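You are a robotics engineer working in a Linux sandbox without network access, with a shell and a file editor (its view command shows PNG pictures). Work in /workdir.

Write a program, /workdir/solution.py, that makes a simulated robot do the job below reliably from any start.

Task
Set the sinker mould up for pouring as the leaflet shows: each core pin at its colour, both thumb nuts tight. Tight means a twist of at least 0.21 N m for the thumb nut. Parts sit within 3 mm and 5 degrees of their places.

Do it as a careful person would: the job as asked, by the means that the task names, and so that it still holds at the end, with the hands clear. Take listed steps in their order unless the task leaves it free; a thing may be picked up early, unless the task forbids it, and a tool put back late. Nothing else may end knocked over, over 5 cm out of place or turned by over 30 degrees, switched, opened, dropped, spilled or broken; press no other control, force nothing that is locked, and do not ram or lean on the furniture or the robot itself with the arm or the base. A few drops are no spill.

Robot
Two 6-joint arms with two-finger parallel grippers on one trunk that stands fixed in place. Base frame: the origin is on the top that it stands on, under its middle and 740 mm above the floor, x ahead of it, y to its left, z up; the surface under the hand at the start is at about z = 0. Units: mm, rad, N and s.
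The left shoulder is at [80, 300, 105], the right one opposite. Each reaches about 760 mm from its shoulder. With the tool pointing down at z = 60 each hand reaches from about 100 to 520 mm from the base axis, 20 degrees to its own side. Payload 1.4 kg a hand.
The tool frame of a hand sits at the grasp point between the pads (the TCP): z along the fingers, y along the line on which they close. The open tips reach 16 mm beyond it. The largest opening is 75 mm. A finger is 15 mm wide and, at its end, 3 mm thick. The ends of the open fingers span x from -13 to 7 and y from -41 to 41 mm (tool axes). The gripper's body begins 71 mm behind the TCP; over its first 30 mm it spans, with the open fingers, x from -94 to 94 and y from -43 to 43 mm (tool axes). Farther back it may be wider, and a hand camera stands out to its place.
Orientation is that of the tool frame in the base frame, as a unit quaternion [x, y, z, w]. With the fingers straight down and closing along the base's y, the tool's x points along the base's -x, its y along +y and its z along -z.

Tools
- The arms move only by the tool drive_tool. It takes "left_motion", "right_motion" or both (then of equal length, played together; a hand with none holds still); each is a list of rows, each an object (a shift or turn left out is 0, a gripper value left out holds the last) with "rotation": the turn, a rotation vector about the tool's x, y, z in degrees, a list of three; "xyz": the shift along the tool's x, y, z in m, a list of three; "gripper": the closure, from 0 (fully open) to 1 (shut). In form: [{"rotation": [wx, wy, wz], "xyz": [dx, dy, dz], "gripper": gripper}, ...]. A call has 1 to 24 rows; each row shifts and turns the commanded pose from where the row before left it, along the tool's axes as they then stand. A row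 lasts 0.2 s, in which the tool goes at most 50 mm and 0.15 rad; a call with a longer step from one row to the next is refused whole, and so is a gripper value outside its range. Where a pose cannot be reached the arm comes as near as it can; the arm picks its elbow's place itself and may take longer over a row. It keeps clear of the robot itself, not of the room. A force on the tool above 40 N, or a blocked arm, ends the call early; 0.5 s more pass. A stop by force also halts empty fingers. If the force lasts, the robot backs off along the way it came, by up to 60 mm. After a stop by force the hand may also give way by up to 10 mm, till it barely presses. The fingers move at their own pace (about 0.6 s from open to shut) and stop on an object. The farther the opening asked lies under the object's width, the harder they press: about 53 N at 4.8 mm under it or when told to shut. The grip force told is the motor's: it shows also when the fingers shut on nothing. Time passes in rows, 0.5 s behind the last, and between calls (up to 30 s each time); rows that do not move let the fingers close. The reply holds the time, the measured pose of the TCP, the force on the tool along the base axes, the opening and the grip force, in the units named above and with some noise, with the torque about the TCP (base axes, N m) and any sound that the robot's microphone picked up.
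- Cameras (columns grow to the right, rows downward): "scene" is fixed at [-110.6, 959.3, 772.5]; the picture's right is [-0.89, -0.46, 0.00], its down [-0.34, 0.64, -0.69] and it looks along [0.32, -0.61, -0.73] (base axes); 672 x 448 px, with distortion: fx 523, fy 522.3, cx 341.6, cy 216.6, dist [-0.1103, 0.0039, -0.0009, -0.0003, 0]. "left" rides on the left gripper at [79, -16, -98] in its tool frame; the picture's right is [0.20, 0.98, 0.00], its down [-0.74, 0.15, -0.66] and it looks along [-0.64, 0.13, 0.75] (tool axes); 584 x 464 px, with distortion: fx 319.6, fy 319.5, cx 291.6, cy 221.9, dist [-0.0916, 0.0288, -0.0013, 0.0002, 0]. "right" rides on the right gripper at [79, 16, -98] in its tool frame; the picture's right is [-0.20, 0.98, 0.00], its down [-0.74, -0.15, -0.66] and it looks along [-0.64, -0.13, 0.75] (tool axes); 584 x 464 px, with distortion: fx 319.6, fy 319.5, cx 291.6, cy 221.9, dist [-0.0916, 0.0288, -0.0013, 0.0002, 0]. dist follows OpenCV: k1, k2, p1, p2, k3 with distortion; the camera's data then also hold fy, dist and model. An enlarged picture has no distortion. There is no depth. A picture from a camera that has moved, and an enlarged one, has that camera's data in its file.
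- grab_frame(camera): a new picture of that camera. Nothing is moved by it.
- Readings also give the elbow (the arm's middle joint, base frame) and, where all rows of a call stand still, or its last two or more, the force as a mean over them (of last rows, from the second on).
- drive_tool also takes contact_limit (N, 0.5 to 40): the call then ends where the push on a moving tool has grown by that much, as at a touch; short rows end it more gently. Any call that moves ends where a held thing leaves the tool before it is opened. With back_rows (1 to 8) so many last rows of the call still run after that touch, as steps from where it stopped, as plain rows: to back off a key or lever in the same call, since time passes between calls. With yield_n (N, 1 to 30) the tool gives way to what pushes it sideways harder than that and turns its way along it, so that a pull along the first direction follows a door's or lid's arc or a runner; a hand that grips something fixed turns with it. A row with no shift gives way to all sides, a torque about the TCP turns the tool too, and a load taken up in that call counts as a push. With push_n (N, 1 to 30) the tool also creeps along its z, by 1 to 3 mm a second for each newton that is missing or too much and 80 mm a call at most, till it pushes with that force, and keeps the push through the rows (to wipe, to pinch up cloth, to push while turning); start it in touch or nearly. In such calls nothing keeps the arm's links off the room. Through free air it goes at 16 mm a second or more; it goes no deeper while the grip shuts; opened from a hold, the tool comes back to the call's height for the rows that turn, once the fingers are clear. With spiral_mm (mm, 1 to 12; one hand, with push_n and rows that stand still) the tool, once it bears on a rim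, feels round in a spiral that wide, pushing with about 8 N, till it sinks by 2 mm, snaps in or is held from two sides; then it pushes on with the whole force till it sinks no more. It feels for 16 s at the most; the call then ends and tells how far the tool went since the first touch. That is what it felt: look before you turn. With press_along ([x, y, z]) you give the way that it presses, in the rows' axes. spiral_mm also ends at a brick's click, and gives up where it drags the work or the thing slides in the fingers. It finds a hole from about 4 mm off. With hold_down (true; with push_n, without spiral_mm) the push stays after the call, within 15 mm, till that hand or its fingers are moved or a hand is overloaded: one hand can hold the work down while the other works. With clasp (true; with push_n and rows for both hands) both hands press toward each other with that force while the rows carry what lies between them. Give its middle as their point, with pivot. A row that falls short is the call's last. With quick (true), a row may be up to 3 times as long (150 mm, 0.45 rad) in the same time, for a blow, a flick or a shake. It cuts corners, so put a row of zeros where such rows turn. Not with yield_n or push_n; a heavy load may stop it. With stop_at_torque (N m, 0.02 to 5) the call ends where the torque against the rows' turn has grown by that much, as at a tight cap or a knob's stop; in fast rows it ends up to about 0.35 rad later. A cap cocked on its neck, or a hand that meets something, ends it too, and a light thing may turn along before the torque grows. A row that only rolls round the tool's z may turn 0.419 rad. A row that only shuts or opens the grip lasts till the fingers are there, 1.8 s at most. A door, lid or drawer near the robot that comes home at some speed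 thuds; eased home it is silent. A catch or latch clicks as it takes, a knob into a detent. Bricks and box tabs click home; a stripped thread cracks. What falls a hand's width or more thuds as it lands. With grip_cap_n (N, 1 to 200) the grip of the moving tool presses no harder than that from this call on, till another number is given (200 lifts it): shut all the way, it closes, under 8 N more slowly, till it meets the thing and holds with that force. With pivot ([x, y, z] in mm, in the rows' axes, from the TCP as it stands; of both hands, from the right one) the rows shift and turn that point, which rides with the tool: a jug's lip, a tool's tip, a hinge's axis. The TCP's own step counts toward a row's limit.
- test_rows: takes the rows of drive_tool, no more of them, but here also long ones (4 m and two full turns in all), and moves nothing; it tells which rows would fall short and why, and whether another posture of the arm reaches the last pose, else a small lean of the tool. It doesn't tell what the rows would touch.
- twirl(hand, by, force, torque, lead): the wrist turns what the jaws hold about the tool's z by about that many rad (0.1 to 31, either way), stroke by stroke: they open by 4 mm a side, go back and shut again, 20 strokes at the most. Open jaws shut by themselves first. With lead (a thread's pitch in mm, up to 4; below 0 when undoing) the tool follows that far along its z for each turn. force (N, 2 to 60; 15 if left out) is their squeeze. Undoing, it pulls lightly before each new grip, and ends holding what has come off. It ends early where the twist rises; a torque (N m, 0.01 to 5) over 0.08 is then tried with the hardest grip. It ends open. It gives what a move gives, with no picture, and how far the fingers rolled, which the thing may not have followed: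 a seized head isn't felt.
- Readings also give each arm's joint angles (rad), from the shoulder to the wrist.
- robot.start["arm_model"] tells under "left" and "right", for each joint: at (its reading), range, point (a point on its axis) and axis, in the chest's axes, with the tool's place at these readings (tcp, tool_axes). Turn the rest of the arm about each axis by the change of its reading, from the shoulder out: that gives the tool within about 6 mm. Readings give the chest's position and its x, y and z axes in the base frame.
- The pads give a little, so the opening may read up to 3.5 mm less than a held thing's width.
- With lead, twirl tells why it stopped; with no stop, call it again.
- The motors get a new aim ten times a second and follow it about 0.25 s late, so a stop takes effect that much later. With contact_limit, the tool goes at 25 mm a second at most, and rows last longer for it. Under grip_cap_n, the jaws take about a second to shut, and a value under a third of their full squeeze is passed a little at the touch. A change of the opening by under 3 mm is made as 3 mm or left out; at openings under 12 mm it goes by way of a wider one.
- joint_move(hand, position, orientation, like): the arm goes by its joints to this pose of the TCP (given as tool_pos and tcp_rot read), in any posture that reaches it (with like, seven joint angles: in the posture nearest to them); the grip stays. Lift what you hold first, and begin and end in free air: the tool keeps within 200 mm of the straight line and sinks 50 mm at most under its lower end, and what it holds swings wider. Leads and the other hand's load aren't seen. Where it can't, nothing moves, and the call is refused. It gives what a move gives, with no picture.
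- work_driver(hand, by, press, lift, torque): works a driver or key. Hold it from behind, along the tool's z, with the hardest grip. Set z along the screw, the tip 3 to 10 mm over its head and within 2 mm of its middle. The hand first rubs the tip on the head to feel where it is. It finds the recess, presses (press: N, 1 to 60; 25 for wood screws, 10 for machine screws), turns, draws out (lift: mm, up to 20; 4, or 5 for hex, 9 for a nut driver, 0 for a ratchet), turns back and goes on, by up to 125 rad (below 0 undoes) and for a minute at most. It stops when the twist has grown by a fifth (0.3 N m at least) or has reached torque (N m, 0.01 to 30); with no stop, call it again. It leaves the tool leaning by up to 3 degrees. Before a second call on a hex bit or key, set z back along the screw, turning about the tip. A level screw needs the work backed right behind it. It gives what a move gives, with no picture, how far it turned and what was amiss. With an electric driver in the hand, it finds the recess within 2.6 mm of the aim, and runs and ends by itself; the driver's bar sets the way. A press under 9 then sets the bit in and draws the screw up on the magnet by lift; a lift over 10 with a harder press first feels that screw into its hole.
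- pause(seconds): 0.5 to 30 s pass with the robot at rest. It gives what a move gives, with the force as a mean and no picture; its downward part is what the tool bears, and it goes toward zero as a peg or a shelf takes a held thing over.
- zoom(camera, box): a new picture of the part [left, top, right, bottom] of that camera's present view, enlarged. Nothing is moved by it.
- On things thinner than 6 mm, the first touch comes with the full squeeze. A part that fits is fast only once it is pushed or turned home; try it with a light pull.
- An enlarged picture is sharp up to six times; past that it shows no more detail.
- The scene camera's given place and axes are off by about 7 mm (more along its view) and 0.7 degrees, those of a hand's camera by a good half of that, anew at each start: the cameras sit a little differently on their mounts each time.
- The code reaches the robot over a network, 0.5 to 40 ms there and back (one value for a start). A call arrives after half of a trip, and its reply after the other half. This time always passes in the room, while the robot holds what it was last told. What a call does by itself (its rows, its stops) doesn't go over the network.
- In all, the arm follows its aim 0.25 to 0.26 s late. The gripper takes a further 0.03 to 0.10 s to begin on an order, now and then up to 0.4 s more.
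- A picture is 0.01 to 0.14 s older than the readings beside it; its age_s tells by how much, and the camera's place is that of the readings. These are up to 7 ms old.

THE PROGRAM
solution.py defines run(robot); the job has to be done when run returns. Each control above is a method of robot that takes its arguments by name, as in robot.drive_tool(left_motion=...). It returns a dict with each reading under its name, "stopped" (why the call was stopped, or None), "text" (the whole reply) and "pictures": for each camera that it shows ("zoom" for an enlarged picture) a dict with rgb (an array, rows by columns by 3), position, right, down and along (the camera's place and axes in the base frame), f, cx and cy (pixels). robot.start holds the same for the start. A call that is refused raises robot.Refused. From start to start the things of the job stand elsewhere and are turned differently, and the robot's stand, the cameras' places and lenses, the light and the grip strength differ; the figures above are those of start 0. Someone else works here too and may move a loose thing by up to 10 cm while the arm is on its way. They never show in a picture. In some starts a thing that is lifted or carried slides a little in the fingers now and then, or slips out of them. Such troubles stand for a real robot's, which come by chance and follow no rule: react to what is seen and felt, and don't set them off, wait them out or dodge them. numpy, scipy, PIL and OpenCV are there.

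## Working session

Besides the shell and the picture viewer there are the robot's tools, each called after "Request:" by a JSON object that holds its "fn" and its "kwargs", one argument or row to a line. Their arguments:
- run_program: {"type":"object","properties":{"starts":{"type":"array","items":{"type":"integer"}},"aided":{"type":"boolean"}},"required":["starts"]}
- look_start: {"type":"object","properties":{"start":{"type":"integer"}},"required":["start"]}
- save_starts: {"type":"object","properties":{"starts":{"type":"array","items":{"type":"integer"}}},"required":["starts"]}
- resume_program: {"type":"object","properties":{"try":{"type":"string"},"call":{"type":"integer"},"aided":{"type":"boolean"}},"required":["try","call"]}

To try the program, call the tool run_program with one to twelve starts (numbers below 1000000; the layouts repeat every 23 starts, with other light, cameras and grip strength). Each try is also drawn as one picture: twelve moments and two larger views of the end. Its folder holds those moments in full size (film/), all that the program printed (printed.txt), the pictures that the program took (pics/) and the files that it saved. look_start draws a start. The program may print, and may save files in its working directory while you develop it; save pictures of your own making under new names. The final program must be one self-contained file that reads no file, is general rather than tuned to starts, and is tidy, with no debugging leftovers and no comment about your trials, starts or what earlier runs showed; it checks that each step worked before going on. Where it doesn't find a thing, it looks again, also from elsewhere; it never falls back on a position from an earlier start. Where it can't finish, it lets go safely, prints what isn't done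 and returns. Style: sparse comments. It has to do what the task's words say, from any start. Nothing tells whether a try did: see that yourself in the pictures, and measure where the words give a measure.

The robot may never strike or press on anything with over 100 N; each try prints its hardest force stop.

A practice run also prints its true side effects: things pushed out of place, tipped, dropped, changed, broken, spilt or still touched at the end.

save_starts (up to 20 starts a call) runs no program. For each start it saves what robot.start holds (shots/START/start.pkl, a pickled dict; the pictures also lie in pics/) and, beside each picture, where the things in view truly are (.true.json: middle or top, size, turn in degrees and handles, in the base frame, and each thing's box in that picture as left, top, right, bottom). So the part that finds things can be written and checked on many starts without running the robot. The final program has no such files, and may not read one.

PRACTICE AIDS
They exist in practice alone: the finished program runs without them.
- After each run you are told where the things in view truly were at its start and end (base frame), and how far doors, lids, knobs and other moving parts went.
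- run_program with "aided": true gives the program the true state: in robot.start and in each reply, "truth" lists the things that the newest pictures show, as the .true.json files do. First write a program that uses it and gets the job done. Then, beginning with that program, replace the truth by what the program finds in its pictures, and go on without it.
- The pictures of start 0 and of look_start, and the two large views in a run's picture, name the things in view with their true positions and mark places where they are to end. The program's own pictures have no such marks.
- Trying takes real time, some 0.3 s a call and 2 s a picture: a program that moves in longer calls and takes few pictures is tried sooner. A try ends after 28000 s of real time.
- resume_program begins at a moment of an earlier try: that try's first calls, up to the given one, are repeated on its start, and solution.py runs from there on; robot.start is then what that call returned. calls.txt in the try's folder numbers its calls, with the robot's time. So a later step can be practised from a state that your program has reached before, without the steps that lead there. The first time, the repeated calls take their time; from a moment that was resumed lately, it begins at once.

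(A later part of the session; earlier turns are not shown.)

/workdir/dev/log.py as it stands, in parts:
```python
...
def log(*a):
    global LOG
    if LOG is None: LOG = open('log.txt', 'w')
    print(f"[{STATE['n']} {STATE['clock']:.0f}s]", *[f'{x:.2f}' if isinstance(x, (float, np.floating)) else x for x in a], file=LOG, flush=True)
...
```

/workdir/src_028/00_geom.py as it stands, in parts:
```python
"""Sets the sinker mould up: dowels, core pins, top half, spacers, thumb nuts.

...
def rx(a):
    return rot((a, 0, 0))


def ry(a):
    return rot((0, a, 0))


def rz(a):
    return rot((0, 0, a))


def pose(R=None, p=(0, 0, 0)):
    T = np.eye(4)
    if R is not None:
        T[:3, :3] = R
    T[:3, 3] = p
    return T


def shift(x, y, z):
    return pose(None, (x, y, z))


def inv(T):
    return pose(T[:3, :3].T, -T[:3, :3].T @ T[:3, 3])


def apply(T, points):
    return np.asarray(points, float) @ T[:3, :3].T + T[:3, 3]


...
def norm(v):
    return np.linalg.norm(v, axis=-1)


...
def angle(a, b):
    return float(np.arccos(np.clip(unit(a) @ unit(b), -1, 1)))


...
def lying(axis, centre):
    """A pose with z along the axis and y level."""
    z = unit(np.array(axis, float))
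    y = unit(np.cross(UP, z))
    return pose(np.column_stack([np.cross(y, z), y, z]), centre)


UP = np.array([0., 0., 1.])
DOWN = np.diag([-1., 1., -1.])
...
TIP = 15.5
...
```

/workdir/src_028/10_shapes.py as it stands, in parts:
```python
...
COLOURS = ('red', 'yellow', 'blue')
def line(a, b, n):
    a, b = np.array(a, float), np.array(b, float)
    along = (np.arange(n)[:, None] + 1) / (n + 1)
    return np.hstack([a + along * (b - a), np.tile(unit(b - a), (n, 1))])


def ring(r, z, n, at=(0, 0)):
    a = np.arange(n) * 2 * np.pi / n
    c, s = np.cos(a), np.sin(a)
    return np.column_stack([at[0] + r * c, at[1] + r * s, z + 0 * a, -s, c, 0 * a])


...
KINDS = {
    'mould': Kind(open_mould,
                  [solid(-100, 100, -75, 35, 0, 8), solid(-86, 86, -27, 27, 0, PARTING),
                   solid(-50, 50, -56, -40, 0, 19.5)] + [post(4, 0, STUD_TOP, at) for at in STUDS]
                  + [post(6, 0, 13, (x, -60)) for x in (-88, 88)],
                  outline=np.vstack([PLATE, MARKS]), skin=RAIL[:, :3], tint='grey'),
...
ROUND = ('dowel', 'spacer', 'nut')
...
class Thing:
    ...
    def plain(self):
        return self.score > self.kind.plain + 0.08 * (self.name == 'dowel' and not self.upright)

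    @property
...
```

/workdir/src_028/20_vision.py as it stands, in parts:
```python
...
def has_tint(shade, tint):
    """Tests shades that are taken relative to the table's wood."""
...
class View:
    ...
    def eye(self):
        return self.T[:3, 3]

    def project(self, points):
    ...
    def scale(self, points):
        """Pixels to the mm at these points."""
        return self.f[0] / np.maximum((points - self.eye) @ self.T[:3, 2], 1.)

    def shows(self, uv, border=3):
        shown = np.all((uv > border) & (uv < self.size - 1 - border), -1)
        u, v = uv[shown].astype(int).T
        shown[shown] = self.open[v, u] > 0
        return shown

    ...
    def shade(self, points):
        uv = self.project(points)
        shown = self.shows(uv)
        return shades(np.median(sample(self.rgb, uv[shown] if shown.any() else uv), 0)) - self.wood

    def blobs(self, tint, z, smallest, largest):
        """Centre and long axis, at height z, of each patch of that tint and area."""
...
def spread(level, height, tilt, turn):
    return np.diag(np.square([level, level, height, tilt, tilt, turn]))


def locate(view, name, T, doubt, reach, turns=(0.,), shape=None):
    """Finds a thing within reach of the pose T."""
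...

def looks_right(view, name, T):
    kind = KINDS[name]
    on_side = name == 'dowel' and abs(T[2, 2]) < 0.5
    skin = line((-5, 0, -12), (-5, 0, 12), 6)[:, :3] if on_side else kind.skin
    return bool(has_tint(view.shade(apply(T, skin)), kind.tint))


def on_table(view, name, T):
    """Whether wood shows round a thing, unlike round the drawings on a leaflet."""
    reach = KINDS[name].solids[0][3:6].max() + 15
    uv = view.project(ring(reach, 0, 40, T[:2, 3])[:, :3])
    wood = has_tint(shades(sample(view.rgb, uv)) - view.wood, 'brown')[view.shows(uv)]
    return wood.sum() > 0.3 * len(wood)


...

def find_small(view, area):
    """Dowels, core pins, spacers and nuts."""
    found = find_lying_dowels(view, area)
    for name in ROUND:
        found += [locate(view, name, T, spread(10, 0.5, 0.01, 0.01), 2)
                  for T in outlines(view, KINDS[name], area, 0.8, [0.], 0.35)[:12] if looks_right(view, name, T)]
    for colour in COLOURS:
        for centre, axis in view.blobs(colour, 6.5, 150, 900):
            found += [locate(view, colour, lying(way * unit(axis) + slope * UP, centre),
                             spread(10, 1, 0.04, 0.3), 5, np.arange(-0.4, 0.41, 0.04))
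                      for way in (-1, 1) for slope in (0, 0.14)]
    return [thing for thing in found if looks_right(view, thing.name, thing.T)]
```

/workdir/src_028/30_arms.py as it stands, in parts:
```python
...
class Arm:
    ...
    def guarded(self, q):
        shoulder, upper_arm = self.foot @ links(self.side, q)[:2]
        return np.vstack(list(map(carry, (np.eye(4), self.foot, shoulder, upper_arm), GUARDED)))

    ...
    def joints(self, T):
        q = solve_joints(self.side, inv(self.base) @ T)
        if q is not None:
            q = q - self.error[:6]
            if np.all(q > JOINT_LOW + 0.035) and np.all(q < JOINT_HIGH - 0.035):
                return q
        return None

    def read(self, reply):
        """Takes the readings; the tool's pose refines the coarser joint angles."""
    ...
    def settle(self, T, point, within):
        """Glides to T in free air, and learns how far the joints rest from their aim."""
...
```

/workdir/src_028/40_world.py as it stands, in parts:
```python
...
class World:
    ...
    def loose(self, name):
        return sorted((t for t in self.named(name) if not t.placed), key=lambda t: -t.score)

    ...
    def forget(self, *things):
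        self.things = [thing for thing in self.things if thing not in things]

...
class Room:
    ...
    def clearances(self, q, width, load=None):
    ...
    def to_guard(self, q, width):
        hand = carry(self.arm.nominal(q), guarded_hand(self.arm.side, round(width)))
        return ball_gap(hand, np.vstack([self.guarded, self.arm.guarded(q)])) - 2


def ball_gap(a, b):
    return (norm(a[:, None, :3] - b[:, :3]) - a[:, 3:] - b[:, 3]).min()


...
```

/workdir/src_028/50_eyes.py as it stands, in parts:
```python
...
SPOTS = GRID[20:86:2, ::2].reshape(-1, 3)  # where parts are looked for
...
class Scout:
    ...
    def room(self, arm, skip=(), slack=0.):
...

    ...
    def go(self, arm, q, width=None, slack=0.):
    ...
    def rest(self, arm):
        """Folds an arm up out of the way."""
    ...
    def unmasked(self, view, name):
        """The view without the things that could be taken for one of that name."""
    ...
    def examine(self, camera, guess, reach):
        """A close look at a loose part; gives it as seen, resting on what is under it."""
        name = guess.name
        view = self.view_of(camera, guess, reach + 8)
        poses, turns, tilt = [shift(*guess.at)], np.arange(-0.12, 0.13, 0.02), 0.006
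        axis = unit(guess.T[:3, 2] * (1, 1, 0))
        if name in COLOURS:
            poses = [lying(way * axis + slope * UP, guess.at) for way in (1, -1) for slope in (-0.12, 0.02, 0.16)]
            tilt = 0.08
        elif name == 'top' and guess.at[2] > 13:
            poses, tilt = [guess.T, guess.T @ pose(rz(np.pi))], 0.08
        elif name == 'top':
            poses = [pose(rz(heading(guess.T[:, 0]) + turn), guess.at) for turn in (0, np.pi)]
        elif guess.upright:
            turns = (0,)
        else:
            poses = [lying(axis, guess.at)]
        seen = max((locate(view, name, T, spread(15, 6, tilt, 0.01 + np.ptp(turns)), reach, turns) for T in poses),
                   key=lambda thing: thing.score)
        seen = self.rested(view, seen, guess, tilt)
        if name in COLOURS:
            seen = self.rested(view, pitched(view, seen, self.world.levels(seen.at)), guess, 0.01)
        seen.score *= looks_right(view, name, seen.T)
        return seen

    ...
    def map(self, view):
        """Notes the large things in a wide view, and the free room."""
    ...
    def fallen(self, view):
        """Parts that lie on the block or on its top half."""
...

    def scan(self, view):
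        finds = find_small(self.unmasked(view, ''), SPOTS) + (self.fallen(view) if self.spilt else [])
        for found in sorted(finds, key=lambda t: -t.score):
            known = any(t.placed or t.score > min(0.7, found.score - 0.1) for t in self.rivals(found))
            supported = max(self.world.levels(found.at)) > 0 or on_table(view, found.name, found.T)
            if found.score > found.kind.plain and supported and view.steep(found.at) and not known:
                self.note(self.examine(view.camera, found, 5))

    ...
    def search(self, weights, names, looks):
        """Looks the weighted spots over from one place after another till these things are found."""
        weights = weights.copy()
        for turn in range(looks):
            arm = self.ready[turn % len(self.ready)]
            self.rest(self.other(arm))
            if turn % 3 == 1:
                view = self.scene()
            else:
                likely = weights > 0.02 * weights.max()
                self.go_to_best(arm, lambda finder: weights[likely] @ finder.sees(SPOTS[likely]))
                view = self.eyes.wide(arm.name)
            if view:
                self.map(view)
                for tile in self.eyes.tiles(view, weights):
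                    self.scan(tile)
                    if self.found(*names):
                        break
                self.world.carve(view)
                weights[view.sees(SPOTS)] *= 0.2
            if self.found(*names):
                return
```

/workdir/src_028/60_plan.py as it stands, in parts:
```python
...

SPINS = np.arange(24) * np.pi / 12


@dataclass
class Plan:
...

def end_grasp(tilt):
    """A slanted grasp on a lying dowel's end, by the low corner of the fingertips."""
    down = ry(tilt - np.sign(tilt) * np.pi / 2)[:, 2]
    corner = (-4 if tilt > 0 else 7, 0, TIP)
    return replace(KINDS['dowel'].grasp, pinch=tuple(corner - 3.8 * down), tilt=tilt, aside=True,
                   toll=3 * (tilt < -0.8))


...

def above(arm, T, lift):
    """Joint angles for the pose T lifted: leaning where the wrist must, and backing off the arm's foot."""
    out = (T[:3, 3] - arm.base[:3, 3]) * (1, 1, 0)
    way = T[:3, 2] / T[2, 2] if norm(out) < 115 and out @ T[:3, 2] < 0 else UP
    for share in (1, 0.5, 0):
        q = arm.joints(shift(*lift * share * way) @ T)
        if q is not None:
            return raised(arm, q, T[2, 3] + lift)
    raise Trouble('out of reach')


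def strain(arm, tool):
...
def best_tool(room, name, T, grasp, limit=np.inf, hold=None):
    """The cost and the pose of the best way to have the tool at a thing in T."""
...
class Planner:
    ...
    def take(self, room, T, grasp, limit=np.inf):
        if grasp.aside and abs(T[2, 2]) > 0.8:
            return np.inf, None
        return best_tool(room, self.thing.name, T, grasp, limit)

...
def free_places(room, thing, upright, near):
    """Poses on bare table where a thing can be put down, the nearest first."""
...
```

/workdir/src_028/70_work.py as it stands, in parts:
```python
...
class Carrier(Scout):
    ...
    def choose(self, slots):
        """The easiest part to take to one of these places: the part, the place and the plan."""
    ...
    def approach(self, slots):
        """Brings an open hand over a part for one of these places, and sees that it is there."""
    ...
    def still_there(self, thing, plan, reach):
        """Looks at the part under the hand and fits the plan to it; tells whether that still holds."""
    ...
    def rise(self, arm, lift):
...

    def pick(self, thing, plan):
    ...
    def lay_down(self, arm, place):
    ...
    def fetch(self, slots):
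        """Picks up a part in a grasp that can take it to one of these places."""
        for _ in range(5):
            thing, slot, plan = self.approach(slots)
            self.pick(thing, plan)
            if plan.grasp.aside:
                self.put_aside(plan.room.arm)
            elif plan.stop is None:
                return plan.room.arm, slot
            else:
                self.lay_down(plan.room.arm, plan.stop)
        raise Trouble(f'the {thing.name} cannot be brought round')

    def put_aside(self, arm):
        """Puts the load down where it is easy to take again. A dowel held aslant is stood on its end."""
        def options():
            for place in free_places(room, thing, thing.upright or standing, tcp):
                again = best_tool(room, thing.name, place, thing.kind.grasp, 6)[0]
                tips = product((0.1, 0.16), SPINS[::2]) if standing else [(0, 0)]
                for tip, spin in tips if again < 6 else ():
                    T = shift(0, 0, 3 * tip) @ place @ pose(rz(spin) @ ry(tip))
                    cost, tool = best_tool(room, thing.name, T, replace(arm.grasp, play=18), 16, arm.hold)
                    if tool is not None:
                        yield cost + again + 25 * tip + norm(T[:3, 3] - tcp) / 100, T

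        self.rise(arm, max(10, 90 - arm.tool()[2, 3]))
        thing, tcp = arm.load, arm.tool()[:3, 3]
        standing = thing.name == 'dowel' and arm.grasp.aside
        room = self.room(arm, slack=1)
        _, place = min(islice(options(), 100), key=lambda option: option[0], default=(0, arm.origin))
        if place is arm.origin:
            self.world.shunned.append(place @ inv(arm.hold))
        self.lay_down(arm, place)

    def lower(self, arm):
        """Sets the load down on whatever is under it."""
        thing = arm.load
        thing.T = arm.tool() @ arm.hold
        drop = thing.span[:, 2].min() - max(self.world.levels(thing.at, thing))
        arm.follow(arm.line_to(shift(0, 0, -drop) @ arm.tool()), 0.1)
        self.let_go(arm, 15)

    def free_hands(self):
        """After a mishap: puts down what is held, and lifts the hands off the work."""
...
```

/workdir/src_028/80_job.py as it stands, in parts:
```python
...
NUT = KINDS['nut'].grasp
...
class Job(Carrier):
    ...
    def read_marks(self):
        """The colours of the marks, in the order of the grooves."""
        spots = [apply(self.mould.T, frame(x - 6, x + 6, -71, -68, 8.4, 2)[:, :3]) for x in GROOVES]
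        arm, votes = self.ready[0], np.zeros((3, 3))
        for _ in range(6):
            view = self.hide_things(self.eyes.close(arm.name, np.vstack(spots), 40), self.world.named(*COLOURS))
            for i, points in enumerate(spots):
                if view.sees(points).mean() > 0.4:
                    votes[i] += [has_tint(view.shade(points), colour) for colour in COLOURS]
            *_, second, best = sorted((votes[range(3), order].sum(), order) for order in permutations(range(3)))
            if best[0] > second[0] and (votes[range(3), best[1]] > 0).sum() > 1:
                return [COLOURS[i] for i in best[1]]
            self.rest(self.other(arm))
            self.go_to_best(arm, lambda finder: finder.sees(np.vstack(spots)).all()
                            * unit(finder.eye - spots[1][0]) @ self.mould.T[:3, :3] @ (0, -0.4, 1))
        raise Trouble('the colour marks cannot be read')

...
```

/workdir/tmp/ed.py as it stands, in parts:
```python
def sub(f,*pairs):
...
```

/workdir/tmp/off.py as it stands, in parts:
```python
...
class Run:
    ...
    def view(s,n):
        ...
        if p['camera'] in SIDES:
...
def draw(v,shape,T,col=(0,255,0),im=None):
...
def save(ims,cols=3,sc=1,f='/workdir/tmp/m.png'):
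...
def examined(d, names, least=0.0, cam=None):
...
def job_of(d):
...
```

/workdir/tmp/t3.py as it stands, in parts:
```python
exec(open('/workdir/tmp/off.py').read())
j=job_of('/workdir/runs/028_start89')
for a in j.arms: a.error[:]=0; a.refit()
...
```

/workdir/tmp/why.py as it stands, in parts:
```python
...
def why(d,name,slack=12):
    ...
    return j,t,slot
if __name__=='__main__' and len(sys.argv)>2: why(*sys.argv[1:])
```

```bash
cd /workdir; cat > tmp/t.py <<'E'
exec(open('/workdir/tmp/why.py').read().split('if __name__')[0])
j=job_of('/workdir/runs/028_start89'); t=j.world.loose('spacer')[0]
t.T=shift(85,181,5)
arm=j.arms[0]; room=j.room(arm,[t],12); plain=KINDS['spacer'].grasp
for tilt in (-10,-20,-30,-35,-40,-45,-50):
  for pinch in ((0,0,TIP-2.5),(-2,0,TIP-2),(0,0,TIP),(4,0,TIP-2.5)):
    g=replace(plain,tilt=np.radians(tilt),pinch=pinch)
    out=[]
    for k in np.arange(0,360,5):
        tool=t.T@pose(rz(np.radians(k)))@inv(g.hold)
        s=strain(arm,tool)
        if s<np.inf:
            gaps=np.array([room.clearances(above(arm,tool,l),w) for l,w in ((0,g.opening),(0,g.width),(10,g.opening),(45,g.opening))])
            out.append((round(gaps[:,6].min(),1),int(k),round(s,1),gaps.min(0).round(1).tolist()))
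    out.sort(reverse=True)
    print(tilt,pinch,len(out),out[:1])
E
python tmp/t.py | sed 's/np.float64//g'
```

```text
-10 (0, 0, 13.0) 60 [((-1.0), 295, (0.5), [1.1, 179.6, 36.3, 205.8, 3.7, 79.5, -1.0])]
-10 (-2, 0, 13.5) 60 [((-3.0), 295, (0.5), [-0.3, 179.2, 37.2, 207.2, 5.4, 80.4, -3.0])]
-10 (0, 0, 15.5) 60 [((-1.1), 295, (0.5), [2.4, 180.7, 36.1, 207.3, 8.6, 79.8, -1.1])]
-10 (4, 0, 13.0) 60 [((2.1), 300, (0.5), [4.3, 183.0, 26.6, 206.1, 2.3, 82.9, 2.1])]
-20 (0, 0, 13.0) 66 [((0.4), 295, (1.3), [6.8, 172.0, 28.0, 175.3, 2.6, 72.8, 0.4])]
-20 (-2, 0, 13.5) 66 [((-1.5), 295, (1.3), [6.5, 173.6, 28.3, 176.9, 4.9, 73.6, -1.5])]
-20 (0, 0, 15.5) 66 [((0.8), 295, (1.3), [8.9, 171.9, 27.9, 176.4, 7.3, 72.9, 0.8])]
-20 (4, 0, 13.0) 67 [((4.3), 295, (1.3), [9.3, 168.6, 27.6, 172.4, -0.2, 71.4, 4.3])]
-30 (0, 0, 13.0) 67 [((1.9), 295, (2.4), [7.7, 163.1, 27.0, 143.8, 1.7, 68.3, 1.9])]
-30 (-2, 0, 13.5) 67 [((0.3), 295, (2.4), [8.0, 164.6, 26.9, 145.8, 4.5, 68.8, 0.3])]
-30 (0, 0, 15.5) 67 [((2.7), 295, (2.4), [10.0, 162.5, 27.2, 144.3, 6.0, 68.1, 2.7])]
-30 (4, 0, 13.0) 66 [((5.7), 295, (2.4), [9.4, 160.1, 27.5, 140.1, -2.3, 67.2, 5.7])]
-35 (0, 0, 13.0) 66 [((2.8), 295, (3.1), [8.2, 160.8, 28.1, 128.1, 1.3, 66.9, 2.8])]
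-35 (-2, 0, 13.5) 66 [((1.2), 295, (3.1), [8.7, 162.0, 27.8, 130.0, 4.4, 67.2, 1.2])]
-35 (0, 0, 15.5) 66 [((3.8), 295, (3.1), [10.6, 159.8, 28.4, 128.2, 5.4, 66.5, 3.8])]
-35 (4, 0, 13.0) 66 [((6.4), 295, (3.1), [9.5, 158.0, 28.9, 124.4, -3.3, 66.0, 6.4])]
-40 (0, 0, 13.0) 64 [((3.6), 295, (3.9), [8.8, 157.4, 29.6, 113.8, -13.7, 66.0, 3.6])]
-40 (-2, 0, 13.5) 64 [((2.1), 295, (3.9), [9.4, 158.6, 29.2, 115.6, -10.4, 66.3, 2.1])]
-40 (0, 0, 15.5) 63 [((4.8), 295, (3.9), [9.7, 156.5, 30.1, 113.6, -9.9, 65.6, 4.8])]
-40 (4, 0, 13.0) 63 [((7.0), 295, (3.9), [9.1, 154.6, 29.8, 110.1, -18.9, 65.3, 7.0])]
-45 (0, 0, 13.0) 62 [((4.4), 295, (4.7), [9.2, 154.9, 19.5, 101.3, -32.7, 65.3, 4.4])]
-45 (-2, 0, 13.5) 62 [((3.1), 295, (4.7), [9.8, 155.9, 20.8, 102.9, -29.1, 65.5, 3.1])]
-45 (0, 0, 15.5) 63 [((5.8), 295, (4.7), [9.1, 153.7, 21.2, 100.7, -29.1, 64.9, 5.8])]
-45 (4, 0, 13.0) 62 [((7.7), 295, (4.7), [7.3, 151.2, 17.6, 97.9, -38.3, 64.9, 7.7])]
-50 (0, 0, 13.0) 61 [((5.3), 295, (5.7), [7.7, 140.5, 6.5, 91.4, -51.4, 65.3, 5.3])]
-50 (-2, 0, 13.5) 61 [((4.1), 295, (5.7), [8.1, 142.2, 7.6, 92.7, -47.7, 65.4, 4.1])]
-50 (0, 0, 15.5) 63 [((6.8), 295, (5.8), [6.9, 139.9, 8.2, 90.3, -48.2, 64.8, 6.8])]
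-50 (4, 0, 13.0) 62 [((8.4), 295, (5.7), [6.6, 136.9, 5.2, 88.3, -57.5, 65.1, 8.4])]
```

```bash
cd /workdir && cat tmp/ed.py; grep -n "def lying" -A8 src/00_geom.py; cat > tmp/e.py <<'E'
from ed import sub
sub('10',
"""    rings = [ring(r[i], z[i], n if r[i] > 3 else 10) for i in rims] + ([ring(bore, z[-1], n)] if bore else [])
""","""    rings = [ring(r[i], z[i], n if r[i] > 3 else 10) for i in rims] + list(map(ring, bores, z[[0, -1]], (n, n)))
""",
"def turned(profile, rims, bore=0., n=36):","def turned(profile, rims, bores=(), n=36):",
"(1, 2), bore=4.46),","(1, 2), (4.46, 4.46)),",
"lambda eye: ring(4.46, 5, 24),","lambda eye: ring(4.46, 5 * np.sign(eye[2]), 24),",
"(0, 2, 3), bore=4.3),","(0, 1, 2, 3), (5.2, 4.3)),",
"lambda eye: ring(4.3, 7.5, 24),","lambda eye: ring(4.3, 7.5, 24) if eye[2] > 0 else ring(9, -7.5, 24),")
E
cd tmp && python e.py; cd ..; cat > tmp/t.py <<'E'
exec(open('/workdir/tmp/off.py').read())
rows=[]; ims=[]
for d in sorted(glob.glob('runs/028_*'))+sorted(glob.glob('runs/027_*'))[:6]:
    for r,n,name,A,B,s in examined(d,['nut'],0.45):
        if n not in r.pics: continue
        v=r.view(n)
        if not v.shows(v.project(B[:3,3])[None]).any(): continue
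        up=locate(v,'nut',shift(*B[:3,3]),spread(15,6,0.006,0.01),6)
        dn=locate(v,'nut',pose(rx(np.pi),B[:3,3]),spread(15,6,0.006,0.01),6)
        inverted=d.endswith('86') and n>501 and norm(B[:2,3]-(144,112))<12
        rows.append((inverted,round(dn.score-up.score,2),round(up.score,2),round(dn.score,2),d[-2:],n,v.camera,round(v.scale(B[:3,3]),1)))
        if inverted and v.camera=='left': ims.append(draw(v,KINDS['nut'].shape,dn.T))
print(len(rows))
for r in sorted(rows,reverse=True)[:26]: print(r)
save(ims,3,0.8)
E
python tmp/t.py | sed 's/np.float64//g'
```

```text
def sub(f,*pairs):
    import glob
    f=glob.glob('/workdir/src/'+f+'*')[0] if f[0].isdigit() else '/workdir/'+f
    s=open(f).read()
    for a,b in zip(pairs[::2],pairs[1::2]):
        if isinstance(a,tuple):
            assert s.count(a[0])==1,(f,a,s.count(a[0])); i=s.index(a[0]); j=s.index(a[1],i+1) if a[1] else len(s); s=s[:i]+b+s[j:]
        else:
            assert s.count(a)==1,(f,a,s.count(a)); s=s.replace(a,b)
    open(f,'w').write(s)
97:def lying(axis, centre):
98-    """A pose with z along the axis and y level."""
99-    z = unit(np.array(axis, float))
100-    y = unit(np.cross(UP, z))
101-    return pose(np.column_stack([np.cross(y, z), y, z]), centre)
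102-
103-
104-UP = np.array([0., 0., 1.])
105-DOWN = np.diag([-1., 1., -1.])
114
(np.True_, (0.15), (0.52), (0.66), '86', 526, 'scene', (3.3))
(np.True_, (0.14), (0.52), (0.65), '86', 524, 'scene', (3.3))
(np.True_, (0.11), (0.58), (0.69), '86', 839, 'left', (4.9))
(np.True_, (0.11), (0.54), (0.65), '86', 530, 'scene', (3.3))
(np.True_, (0.1), (0.55), (0.66), '86', 519, 'scene', (3.4))
(np.True_, (0.08), (0.64), (0.72), '86', 536, 'left', (5.8))
(np.True_, (0.08), (0.52), (0.6), '86', 805, 'scene', (3.3))
(np.True_, (0.07), (0.63), (0.7), '86', 538, 'left', (5.8))
(np.True_, (0.0), (0.71), (0.71), '86', 842, 'left', (7.2))
(np.True_, (-0.13), (0.68), (0.55), '86', 833, 'left', (6.0))
(False, (-0.35), (0.63), (0.28), '67', 711, 'left', (7.3))
(False, (-0.36), (0.63), (0.28), '91', 539, 'left', (7.2))
(False, (-0.36), (0.62), (0.25), '70', 715, 'left', (7.3))
(False, (-0.38), (0.69), (0.32), '87', 456, 'left', (7.3))
(False, (-0.38), (0.68), (0.31), '67', 707, 'left', (5.0))
(False, (-0.4), (0.69), (0.29), '84', 816, 'left', (7.2))
(False, (-0.4), (0.66), (0.26), '84', 583, 'left', (4.9))
(False, (-0.41), (0.71), (0.31), '87', 653, 'left', (7.3))
(False, (-0.41), (0.71), (0.3), '70', 709, 'left', (4.9))
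(False, (-0.41), (0.66), (0.25), '87', 650, 'left', (4.9))
(False, (-0.42), (0.75), (0.33), '82', 681, 'left', (7.3))
(False, (-0.42), (0.73), (0.31), '86', 494, 'left', (7.2))
(False, (-0.42), (0.71), (0.29), '79', 828, 'right', (7.3))
(False, (-0.42), (0.7), (0.27), '80', 77, 'left', (5.5))
(False, (-0.43), (0.75), (0.32), '81', 473, 'left', (4.9))
(False, (-0.43), (0.75), (0.31), '72', 813, 'right', (7.2))
```

View /workdir/tmp/m.png

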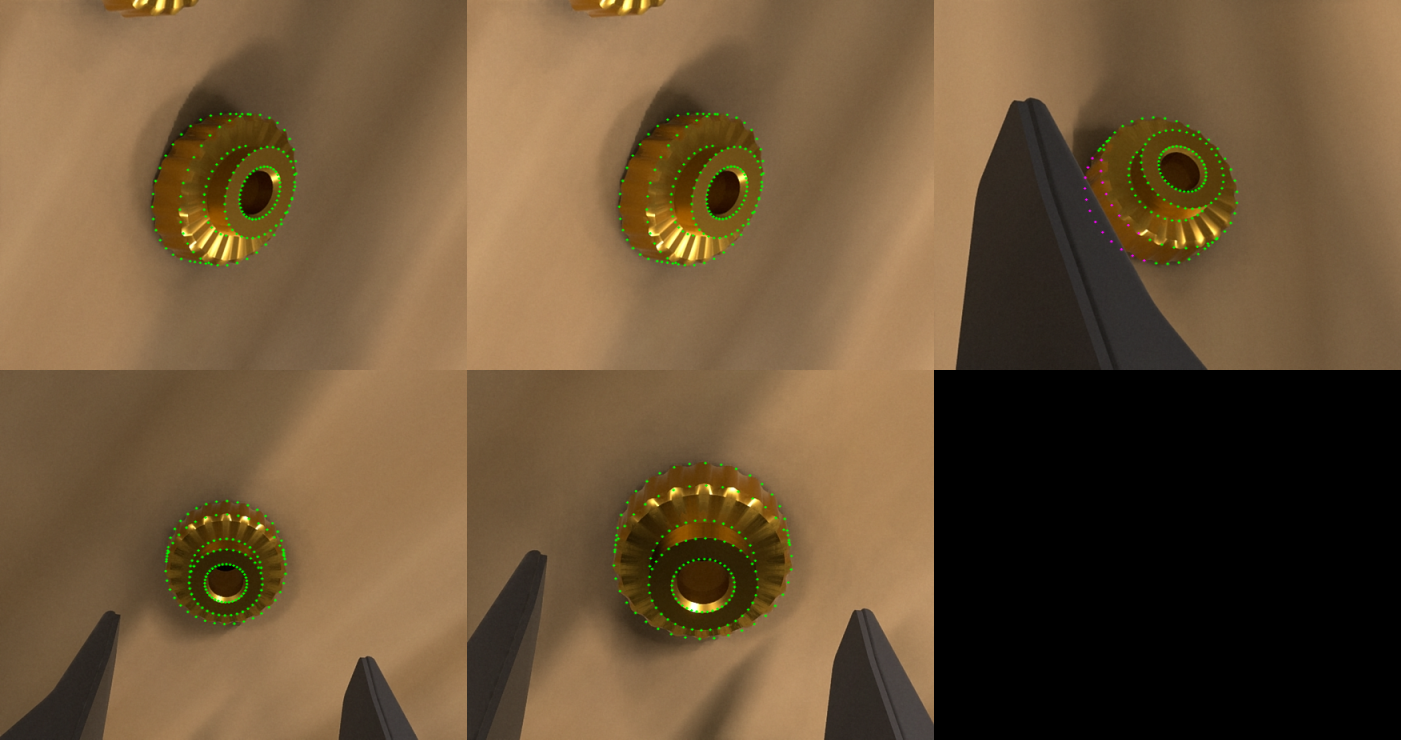

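```bash
cd /workdir && cat > tmp/e.py <<'E'
from ed import sub
sub('10',
"""        return self.score > self.kind.plain + 0.08 * (self.name == 'dowel' and not self.upright)
""","""        return self.score > self.kind.plain + 0.08 * (self.name in ROUND and not self.upright)
""")
sub('20',
("def looks_right(view, name, T):","def on_table("),
'''def looks_right(view, name, T):
    kind = KINDS[name]
    r, _, half = kind.solids[0][3:6]
    skin = line((-r, 0, 2 - half), (-r, 0, half - 2), 6) if name in ROUND and abs(T[2, 2]) < 0.5 else kind.skin
    return bool(has_tint(view.shade(apply(T, skin[:, :3])), kind.tint))


''',
"def find_small(view, area):",
'''def find_on_rim(view, name):
    """Spacers or nuts that stand on their rims."""
    r = KINDS[name].grasp.width / 2
    found = [max((locate(view, name, lying(rz(turn)[:, 0], centre), spread(10, 0.5, 0.01, 1), 6,
                         np.arange(-0.75, 0.8, 0.15)) for turn in np.arange(4) * np.pi / 2),
                 key=lambda thing: thing.score)
             for centre, _ in view.blobs(KINDS[name].tint, r, r * r, 5 * r * r)]
    return [thing for thing in found if thing.plain and view.shows(view.project(thing.span)).mean() > 0.8]


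def find_small(view, area):''')
sub('40',
"""        return ball_gap(hand, np.vstack([self.guarded, self.arm.guarded(q)])) - 2
""","""        return ball_gap(hand, np.vstack([self.guarded, self.arm.guarded(q)])) - 2 + self.slack / 3
""")
sub('50',
"""        elif guess.upright:
            turns = (0,)
        else:
            poses = [lying(axis, guess.at)]
        seen = max((locate(view, name, T, spread(15, 6, tilt, 0.01 + np.ptp(turns)), reach, turns) for T in poses),
                   key=lambda thing: thing.score)
""","""        elif guess.upright:
            poses, turns = poses + [pose(DOWN, guess.at)] * (name == 'nut'), (0,)
        else:
            poses = [lying(way * axis, guess.at) for way in (1, -1)]
        # A nut that lies hub up fits the upright shape too, but not the other way round.
        seen = max((locate(view, name, T, spread(15, 6, tilt, 0.01 + np.ptp(turns)), reach, turns) for T in poses),
                   key=lambda thing: thing.score * (1.5 if thing.T[2, 2] < -0.8 else 1))
""",
"""    def scan(self, view):
        finds = find_small(self.unmasked(view, ''), SPOTS) + (self.fallen(view) if self.spilt else [])
""","""    def scan(self, view, names):
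        clear = self.unmasked(view, '')
        finds = find_small(clear, SPOTS) + (self.fallen(view) if self.spilt else [])
        if names in (['spacer'], ['nut']):
            finds += find_on_rim(clear, *names)
""",
"self.scan(tile)","self.scan(tile, names)")
sub('60',
("def end_grasp(tilt):","def above("),
'''def corner_grasps(name, lie):
    """Slanted grasps, by the low corner of the fingertips, on a part that is tipped over by that angle."""
    return [replace(KINDS[name].grasp, pinch=tuple((corner, 0, TIP) - 3.8 * ry(lean)[:, 2]),
                    tilt=lean - np.sign(lean) * lie, toll=toll, aside=True)
            for lean, corner, toll in zip(np.radians([-35, -32, 45, 40]), (-4, -4, 7, 7), (0, 0, 0, 3))]


def grasps(name, cramped):
    """The ways in which a kind of part can be held."""
    plain = KINDS[name].grasp
    ways = [replace(plain, tilt=plain.tilt + tilt) for tilt in np.radians([0, -10, 10, -20, 20, -30, 30])]
    if name == 'top':
        ways += [replace(way, turn=np.pi) for way in ways]
    elif name in COLOURS:
        ways += [replace(way, tilt=-way.tilt) for way in ways]
        if cramped:
            ways += ([replace(way, along=along, toll=1) for way in ways for along in (-10, 10)]
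                     + [replace(way, along=along, width=3, pinch=(0, 0, TIP - 3), aside=True)
                        for way in ways for along in (30, 50, 68)])
    elif name == 'dowel':
        ways += [replace(plain, tilt=tilt, along=0, pinch=(0, 0, TIP - 3)) for tilt in np.radians([70, 90, 110])]
        ways += [replace(plain, tilt=tilt) for tilt in np.radians([-40, 40, 48]) if cramped]
        ways += corner_grasps(name, np.pi / 2)
    else:
        ways += [replace(way, pinch=(3.5, 0, TIP - 1.5), along=way.along + 2, toll=1) for way in ways if cramped]
        ways += [replace(plain, tilt=tilt, aside=True) for tilt in (-RIM_TILT, RIM_TILT)]
        ways += corner_grasps(name, np.pi) * (name == 'nut')
    return ways + [replace(way, play=max(8, 13 - way.width), toll=way.toll + 2) for way in ways if cramped]


def alike(name, T):
    """The poses in which a thing looks as it does in T."""
    if name == 'top':
        return [T]
    ends = [T, T @ pose(rx(np.pi))] if name in ('dowel', 'spacer') and abs(T[2, 2]) < 0.5 else [T]
    return [end @ pose(rz(spin)) for end in ends for spin in SPINS]


''',
"SPINS = np.arange(24) * np.pi / 12\n","SPINS = np.arange(24) * np.pi / 12\nRIM_TILT = np.pi / 3  # of the grasp on a part that stands on its rim\n",
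"""        if grasp.aside and abs(T[2, 2]) > 0.8:
""","""        if grasp.aside and self.thing.name in ROUND and angle(T[:3, 2], UP) < abs(grasp.tilt):
""")
sub('70',
("    def put_aside(self, arm):","    def lower("),
'''    def put_aside(self, arm):
        """Puts the load down where it is easy to take again. A tipped part gets a quarter turn towards upright."""
        def options():
            for place in free_places(room, thing, upright, tcp):
                again = best_tool(room, thing.name, place, regrasp, 6)[0]
                for tip, spin in tips if again < 6 else ():
                    T = shift(0, 0, 0.3 * arm.grasp.width * tip) @ place @ pose(rz(spin) @ ry(tip))
                    cost, tool = best_tool(room, thing.name, T, replace(arm.grasp, play=18), 16, arm.hold)
                    if tool is not None:
                        yield cost + again + 25 * tip + norm(T[:3, 3] - tcp) / 100, T, place

        self.rise(arm, max(10, 90 - arm.tool()[2, 3]))
        thing, tcp = arm.load, arm.tool()[:3, 3]
        upright, regrasp, tips = thing.upright, thing.kind.grasp, [(0, 0)]
        if thing.name in ROUND and arm.grasp.aside:
            upright = abs(arm.grasp.tilt) < np.pi / 2
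            regrasp = replace(regrasp, tilt=0 if upright else RIM_TILT)
            tips = list(product((0.45, 0.55) if upright and thing.name != 'dowel' else (0.1, 0.16), SPINS[::2]))
        room = self.room(arm, slack=1)
        _, T, place = min(islice(options(), 100), key=lambda option: option[0], default=(0, arm.origin, arm.origin))
        if place is arm.origin:
            self.world.shunned.append(place @ inv(arm.hold))
        self.lay_down(arm, T)
        thing.T = place

''',
"""        for _ in range(5):
            thing, slot, plan = self.approach(slots)""","""        for _ in range(6):
            thing, slot, plan = self.approach(slots)""")
E
cd tmp && python e.py; cd ..; cat build.sh; ls dev; cat dev/log.py; cat dev/none.py
```

```text
#!/bin/bash
# build.sh [dev tails...]
cat src/*.py > solution.py
if [ $# -gt 0 ]; then cat dev/log.py >> solution.py; for t in "$@"; do cat dev/$t.py >> solution.py; done; fi
python -m pyflakes solution.py 2>/dev/null | head; python -c "import ast;ast.parse(open('solution.py').read())"
fault.py
first.py
fric.py
log.py
mock.py
none.py
probe.py
survey.py
undo.py


# ================================================================ development only
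import pickle, time, traceback, functools
np.set_printoptions(precision=2, suppress=True, linewidth=200)
LOG = None; T0 = time.time(); CALLS = []; PICS = []; TRUTH = {}; STATE = {'clock': 0, 'n': 0}
def log(*a):
    global LOG
    if LOG is None: LOG = open('log.txt', 'w')
    print(f"[{STATE['n']} {STATE['clock']:.0f}s]", *[f'{x:.2f}' if isinstance(x, (float, np.floating)) else x for x in a], file=LOG, flush=True)
class Rec:
    def __init__(s, robot): s.r = robot; s.start = robot.start; s.Refused = robot.Refused
    def __getattr__(s, name):
        def f(**k):
            STATE['n'] += 1
            if name == 'test_rows':
                r = s.r.test_rows(**k)
                if 'every row' not in r['text']: log('TEST_ROWS', r['text'][:200])
                return r
            try: r = getattr(s.r, name)(**k)
            except s.Refused as e:
                log('REFUSED', name, str(e)[:300]); raise
            STATE['clock'] = r.get('clock', STATE['clock']); STATE['last'] = r
            odd = [l for l in r.get('text', '').split('\n') if 'sound' in l.lower() or 'heard' in l.lower()]
            if odd: log('SOUND', odd)
            if r.get('stopped'): log('STOPPED', name, r['stopped'])
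            CALLS.append((STATE['n'], name, k, {a: b for a, b in r.items() if a != 'pictures'}))
            return r
        return f
_take = Eyes.view
def take(self, camera, picture, q=None):
    v = _take(self, camera, picture, q); v.n = STATE['n']
    if picture is self.lenses[camera]: return v
    PICS.append(dict(n=v.n, camera=camera, T=v.T.copy(), wood=v.wood, q={a.name: a.q.copy() for a in self.rig.arms.values()},
                     width={a.name: a.width for a in self.rig.arms.values()}, errors=self.rig.errors.copy()))
    return v
Eyes.view = take
def extra(job): pass
def show(t):
    return 'None' if t is None else f"{t.name}{t.at.round(1)} z{t.T[:3,2].round(2)} s{t.score:.2f}"
def after(cls, name, fn):
    old = getattr(cls, name)
    def new(self, *a, **k):
        try: r = old(self, *a, **k)
        except Trouble as e:
            log('TROUBLE in', name, e); raise
        fn(self, r, *a, **k); return r
    setattr(cls, name, new)
after(Scout, 'see_mould', lambda s, r, v, *a: log('see_mould', v.camera, *(('None',) if r is None else (r.score, between(s.mould.T, r.T) * np.repeat([1, 57.3], 3)))))
after(Scout, 'go', lambda s, r, arm, q, *a, **k: log('go', arm.name, arm.tool()[:3, 3].round(), arm.q, 'err', between(arm.tool(q), arm.tool())[:3].round(1)))
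def dump(job):
    h = np.clip(job.world.height, 0, 300) / 300 * 255
    im = cv2.resize(cv2.applyColorMap(h.astype(np.uint8), cv2.COLORMAP_TURBO), None, fx=4, fy=4, interpolation=cv2.INTER_NEAREST)
    for t in job.world.things:
        for b in t.kind.solids:
            P = (apply(t.T, hull(b))[:, :2] - GRID[0, 0, :2] + 5) * .4
            cv2.polylines(im, [cv2.convexHull(P[:, ::-1].astype(np.int32))], True, (255, 255, 255), 1)
    cv2.imwrite('map.png', im[::-1, ::-1])
    pickle.dump(dict(calls=CALLS, pics=PICS, things=[(t.name, t.T, t.score, t.placed) for t in job.world.things], height=job.world.height, bare=job.world.bare,
                     start={k: v for k, v in job.robot.start.items() if k != 'pictures'}, errors=job.rig.errors, cov=job.rig.cov, first=job.rig.first, sightings=job.rig.sightings), open('log.pkl', 'wb'))
    log('real', time.time() - T0, 'cpu', time.process_time())
DEG = np.repeat([1, 57.3], 3)
after(Scout, 'examine', lambda s, r, c, g, reach: log('examine', c, show(g), '->', show(r)))
after(Carrier, 'choose', lambda s, r, slots: log('plan', show(r[0]), r[1].at, r[2].room.arm.name, r[2].cost, 'slack', r[2].room.slack, 'grasp', np.array([r[2].grasp.along, np.degrees(r[2].grasp.tilt), r[2].grasp.play, r[2].grasp.aside]), 'z', r[2].pick[:3, 2], 'q', r[2].room.arm.joints(r[2].pick), 'stop', None if r[2].stop is None else r[2].stop[:2, 3]))
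after(Carrier, 'see_load', lambda s, r, arm, *a, **k: log('load', r.score, 'w', arm.width, arm.hold[:3, 3], arm.hold[:3, 2].round(3).tolist()))
after(Arm, 'glide', lambda s, r, T, *a, **k: log('  glide z', T[2, 3], 'miss', r, a[1:], k.get('press', ''), 'F', STATE['last'][s.name + '_wrist_force']))
after(Arm, 'press', lambda s, r, T, p, f: log('  press z', T[2, 3], 'miss', r, f, 'F', STATE['last'][s.name + '_wrist_force']))
after(Job, 'survey', lambda s, r: [log('have', show(t)) for t in s.world.things])
after(Job, 'read_marks', lambda s, r: log('marks', r))
def before(cls, name, fn):
    old = getattr(cls, name)
    def new(self, *a, **k):
        fn(self, *a, **k); return old(self, *a, **k)
    setattr(cls, name, new)
_loc = locate
def locate(*a, **k):
    STATE['seen'] = r = _loc(*a, **k); return r
_mh = Job.mould_here
def mh(s, arm):
    STATE['mould'] = r = _mh(s, arm); return r
Job.mould_here = mh
_sp = Job.see_placed
def sp(s, arm, thing, slot):
    try: return _sp(s, arm, thing, slot)
    finally: log('placed', slot.name, STATE['seen'].score, between(slot.T, inv(STATE['mould']) @ STATE['seen'].T) * DEG)
Job.see_placed = sp
before(Job, 'install', lambda s, slots: log('=====', [t.name for t in slots]))
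after(Job, 'install', lambda s, r, slots: log('DONE'))
for m in ('insert', 'tighten', 'push_home', 'put_aside'): after(Job, m, lambda *a: None)
before(Job, 'free_hands', lambda s: log('MISHAP free_hands'))
before(Job, 'lose', lambda s, t: log('LOSE', show(t)))
before(Job, 'look_for', lambda s, n: log('LOOK_FOR', n))
before(Job, 'lay_down', lambda s, arm, p: log('LAY', arm.load.name, p[:3, 3], p[:3, 2]))
before(Job, 'push_home', lambda s, arm, t, f: log('PUSH_HOME', f))
after(Job, 'turner', lambda s, r, *a: log('turner', r.name))
before(Job, 'calibrate', lambda s, arm: log('CALIBRATE', arm.name))
after(Job, 'stroke', lambda s, r, arm, arc: log('stroke', r, len(arc), 'q6', arc[0][5], arm.q[5], arc[-1][5], 'off', arm.tool()[:3, 3] - arm.tool(arc[0])[:3, 3]))
after(Arm, 'wring', lambda s, r, *a: log('  wr', s.twist, np.degrees(heading(s.tool()[:, 0])), STATE['last'][s.name + '_wrist_force'], np.degrees(s.aim - s.q)[5]))
after(Job, 'wring', lambda s, r, *a: log('wring', r))
def run(robot):
    job = Job(Rec(robot))
    try: job.work(); extra(job)
    except Exception: log(traceback.format_exc()); print('CRASH')
    dump(job)
```

```bash
cd /workdir && cat > tmp/e.py <<'E'
from ed import sub
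sub('60',"""        ways += [replace(way, pinch=(3.5, 0, TIP - 1.5), along=way.along + 2, toll=1) for way in ways if cramped]
""","""        ways += [replace(way, pinch=(3.5, 0, way.pinch[2] + 1), along=way.along + 2, toll=1)
                 for way in ways if cramped]
""")
E
cd tmp && python e.py; cd ..; cat > dev/tumble.py <<'E'
def tumble(job, thing, ways, rest, tips):
    arm = job.ready[0]; room = job.room(arm, [thing], 1)
    cost, tool, g = min(((*best_tool(room, thing.name, thing.T, g), g) for g in ways), key=lambda r: r[0])
    log('TUMBLE', show(thing), cost, np.degrees(g.tilt))
    if tool is None: return False
    plan = Plan(cost, room, g, tool)
    job.go(arm, above(arm, plan.pick, 45), g.opening, 1); job.still_there(thing, plan, 20)
    arm.settle(arm.tool(above(arm, plan.pick, 17)), g.pinch, 1.2); job.still_there(thing, plan, 6)
    job.pick(thing, plan); job.rise(arm, 30); room = job.room(arm, slack=1)
    def options():
        for place in free_places(room, thing, rest == 'over', arm.tool()[:3, 3]):
            if rest == 'over': place = place @ pose(DOWN)
            for tip, spin in product(tips, SPINS[::2]):
                T = shift(0, 0, 0.3 * g.width * tip + 2 * (rest == 'over')) @ place @ pose(rz(spin) @ ry(tip))
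                tools = [T @ pose(rz(s)) @ inv(arm.hold) for s in SPINS]
                c, tl = best_tool(room, thing.name, T, replace(g, play=18), 16, arm.hold)
                if tl is not None: yield c + 25 * tip, T, place
    _, T, place = min(islice(options(), 60), key=lambda o: o[0])
    job.lay_down(arm, T); thing.T = place
    return True
_survey = Job.survey
def survey(job):
    _survey(job)
    def slant(name):
        return [replace(g, tilt=g.tilt) for g in corner_grasps(name, 0)]
    for k, thing in enumerate(job.world.loose('nut')[:2] + job.world.loose('spacer')[:1]):
        try:
            if tumble(job, thing, slant(thing.name), 'rim', (0.1, 0.16)) and k == 0:
                tumble(job, thing, [replace(NUT, tilt=t, aside=True) for t in (2.1, -2.1)], 'over', (0.45, 0.55))
        except Trouble as e:
            log('TUMBLE failed', e); job.free_hands()
        thing.score = 0.5
    job.rest(job.ready[0])
Job.survey = survey
_install = Job.install
SEEN = set()
def install(job, slots):
    n = slots[0].name
    if n in ('nut', 'spacer') and n not in SEEN:
        SEEN.add(n); job.world.forget(*[t for t in job.world.loose(n) if not t.upright])
    _install(job, slots)
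Job.install = install
E
cat > tmp/t.py <<'E'
exec(open('/workdir/tmp/off.py').read())
def show(p): return (round(p.cost,1),p.room.arm.name,p.room.slack,round(np.degrees(p.grasp.tilt)),np.round(p.grasp.pinch,1),p.grasp.aside,p.pick[:3,2],p.room.to_guard(p.room.arm.joints(p.pick),p.grasp.width)) if p.room else None
j=job_of('/workdir/runs/028_start89'); t=j.world.loose('spacer')[0]; j.lose=lambda t:None
for at in ((85,181.4),(82,180),(84,183),(84,186)):
    t.T=shift(*at,5); t0=time.time()
    try: print(at,show(j.choose(j.steps['spacers'][:1])[2]),time.time()-t0)
    except Trouble as e: print(at,e,time.time()-t0)
class Stop(Exception): pass
n=j.world.loose('nut'); j.world.forget(n[1]); n=n[0]
for t,T,st in ((n,pose(DOWN,(250,180,7.5)),'thumb nuts'),(n,pose(DOWN,(144,112,7.5)),'thumb nuts'),(n,lying((1,1,0),(250,180,15.2)),'thumb nuts'),(n,lying((-1,1,0),(250,180,15.2)),'thumb nuts'),(n,lying((1,-1,0),(250,180,15.2)),'thumb nuts'),(t,lying((1,0,0),(220,190,10)),'spacers'),(t,lying((0,1,0),(220,190,10)),'spacers')):
    t.T=T; t0=time.time()
    try: p=j.choose(j.steps[st][:1])[2]
    except Trouble as e: print(e); continue
    print(t.name,T[:3,2],show(p),round(time.time()-t0))
    if p.grasp.aside:
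        a=p.room.arm; a.load,a.grasp,a.hold,a.origin=t,p.grasp,p.grasp.hold,t.T; q=a.q; a.q=above(a,p.pick,70); j.rise=lambda *a:None
        j.lay_down=lambda arm,T: print('   lay',T[:3,3],T[:3,2],best_tool(j.room(a),t.name,shift(0,0,2)@T,replace(a.grasp,play=8),hold=a.hold)[0])
        j.put_aside(a); a.load=None; a.q=q; print('   ',round(time.time()-t0))
    t.T=shift(500,200,5)
E
python tmp/t.py | sed 's/np.float64//g'
```

```text
(85, 181.4) ((5.2), 'left', 1, -10, array([ 3.5,  0. , 14. ]), False, array([-0.09,  0.15, -0.98]), (1.1582677436385869)) 4.211336135864258
(82, 180) ((7.1), 'left', 1, -20, array([ 3.5,  0. , 14. ]), False, array([-0.09,  0.33, -0.94]), (1.9440561578876203)) 4.122924327850342
(84, 183) ((9.9), 'left', 1, -30, array([ 3.5,  0. , 14. ]), False, array([-0.25,  0.43, -0.87]), (2.49874096364641)) 4.681286811828613
(84, 186) ((6.9), 'left', 12, -20, array([ 3.5,  0. , 14. ]), False, array([-0.17,  0.3 , -0.94]), (2.289351507916024)) 8.521661520004272
nut [ 0.  0. -1.] ((14.8), 'left', 0, 148, array([-2. ,  0. , 12.3]), True, array([-0.53,  0.  , -0.85]), (105.02881864394521)) 0
   lay [290.   190.    16.16] [ 1.   0.  -0.1] 6.059193939110934
    6
nut [ 0.  0. -1.] ((14.9), 'left', 0, 148, array([-2. ,  0. , 12.3]), True, array([-0.37, -0.37, -0.85]), (58.422857997151326)) 0
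   lay [200.   160.    16.16] [ 1.   0.  -0.1] 6.297755583485865
    7
nut [0.71 0.71 0.  ] ((18.6), 'left', 1, -60, array([0. , 0. , 9.5]), True, array([-0.51, -0.2 , -0.84]), (126.52690727862641)) 0
   lay [230.   190.    11.62] [0.38 0.22 0.9 ] 3.17180400574176
    2
nut [-0.71  0.71  0.  ] ((18.4), 'left', 1, -60, array([0. , 0. , 9.5]), True, array([ 0.2 , -0.51, -0.84]), (10.546385757844638)) 0
   lay [230.   190.    11.62] [-0.43  0.    0.9 ] 3.131006582642062
    3
there is no way to take the nut
spacer [1. 0. 0.] ((14.9), 'left', 0, -60, array([ 0.,  0., 13.]), True, array([ 0.5 ,  0.  , -0.87]), (18.332016091368445)) 1
   lay [170.  160.    7.7] [0.22 0.38 0.9 ] 3.1669636777303083
    5
spacer [0. 1. 0.] ((21.8), 'left', 1, -60, array([ 0.,  0., 13.]), True, array([ 0.  , -0.5 , -0.87]), (59.45497953491283)) 3
   lay [200.  220.    7.7] [0.22 0.38 0.9 ] 3.0937151675225
    8
```

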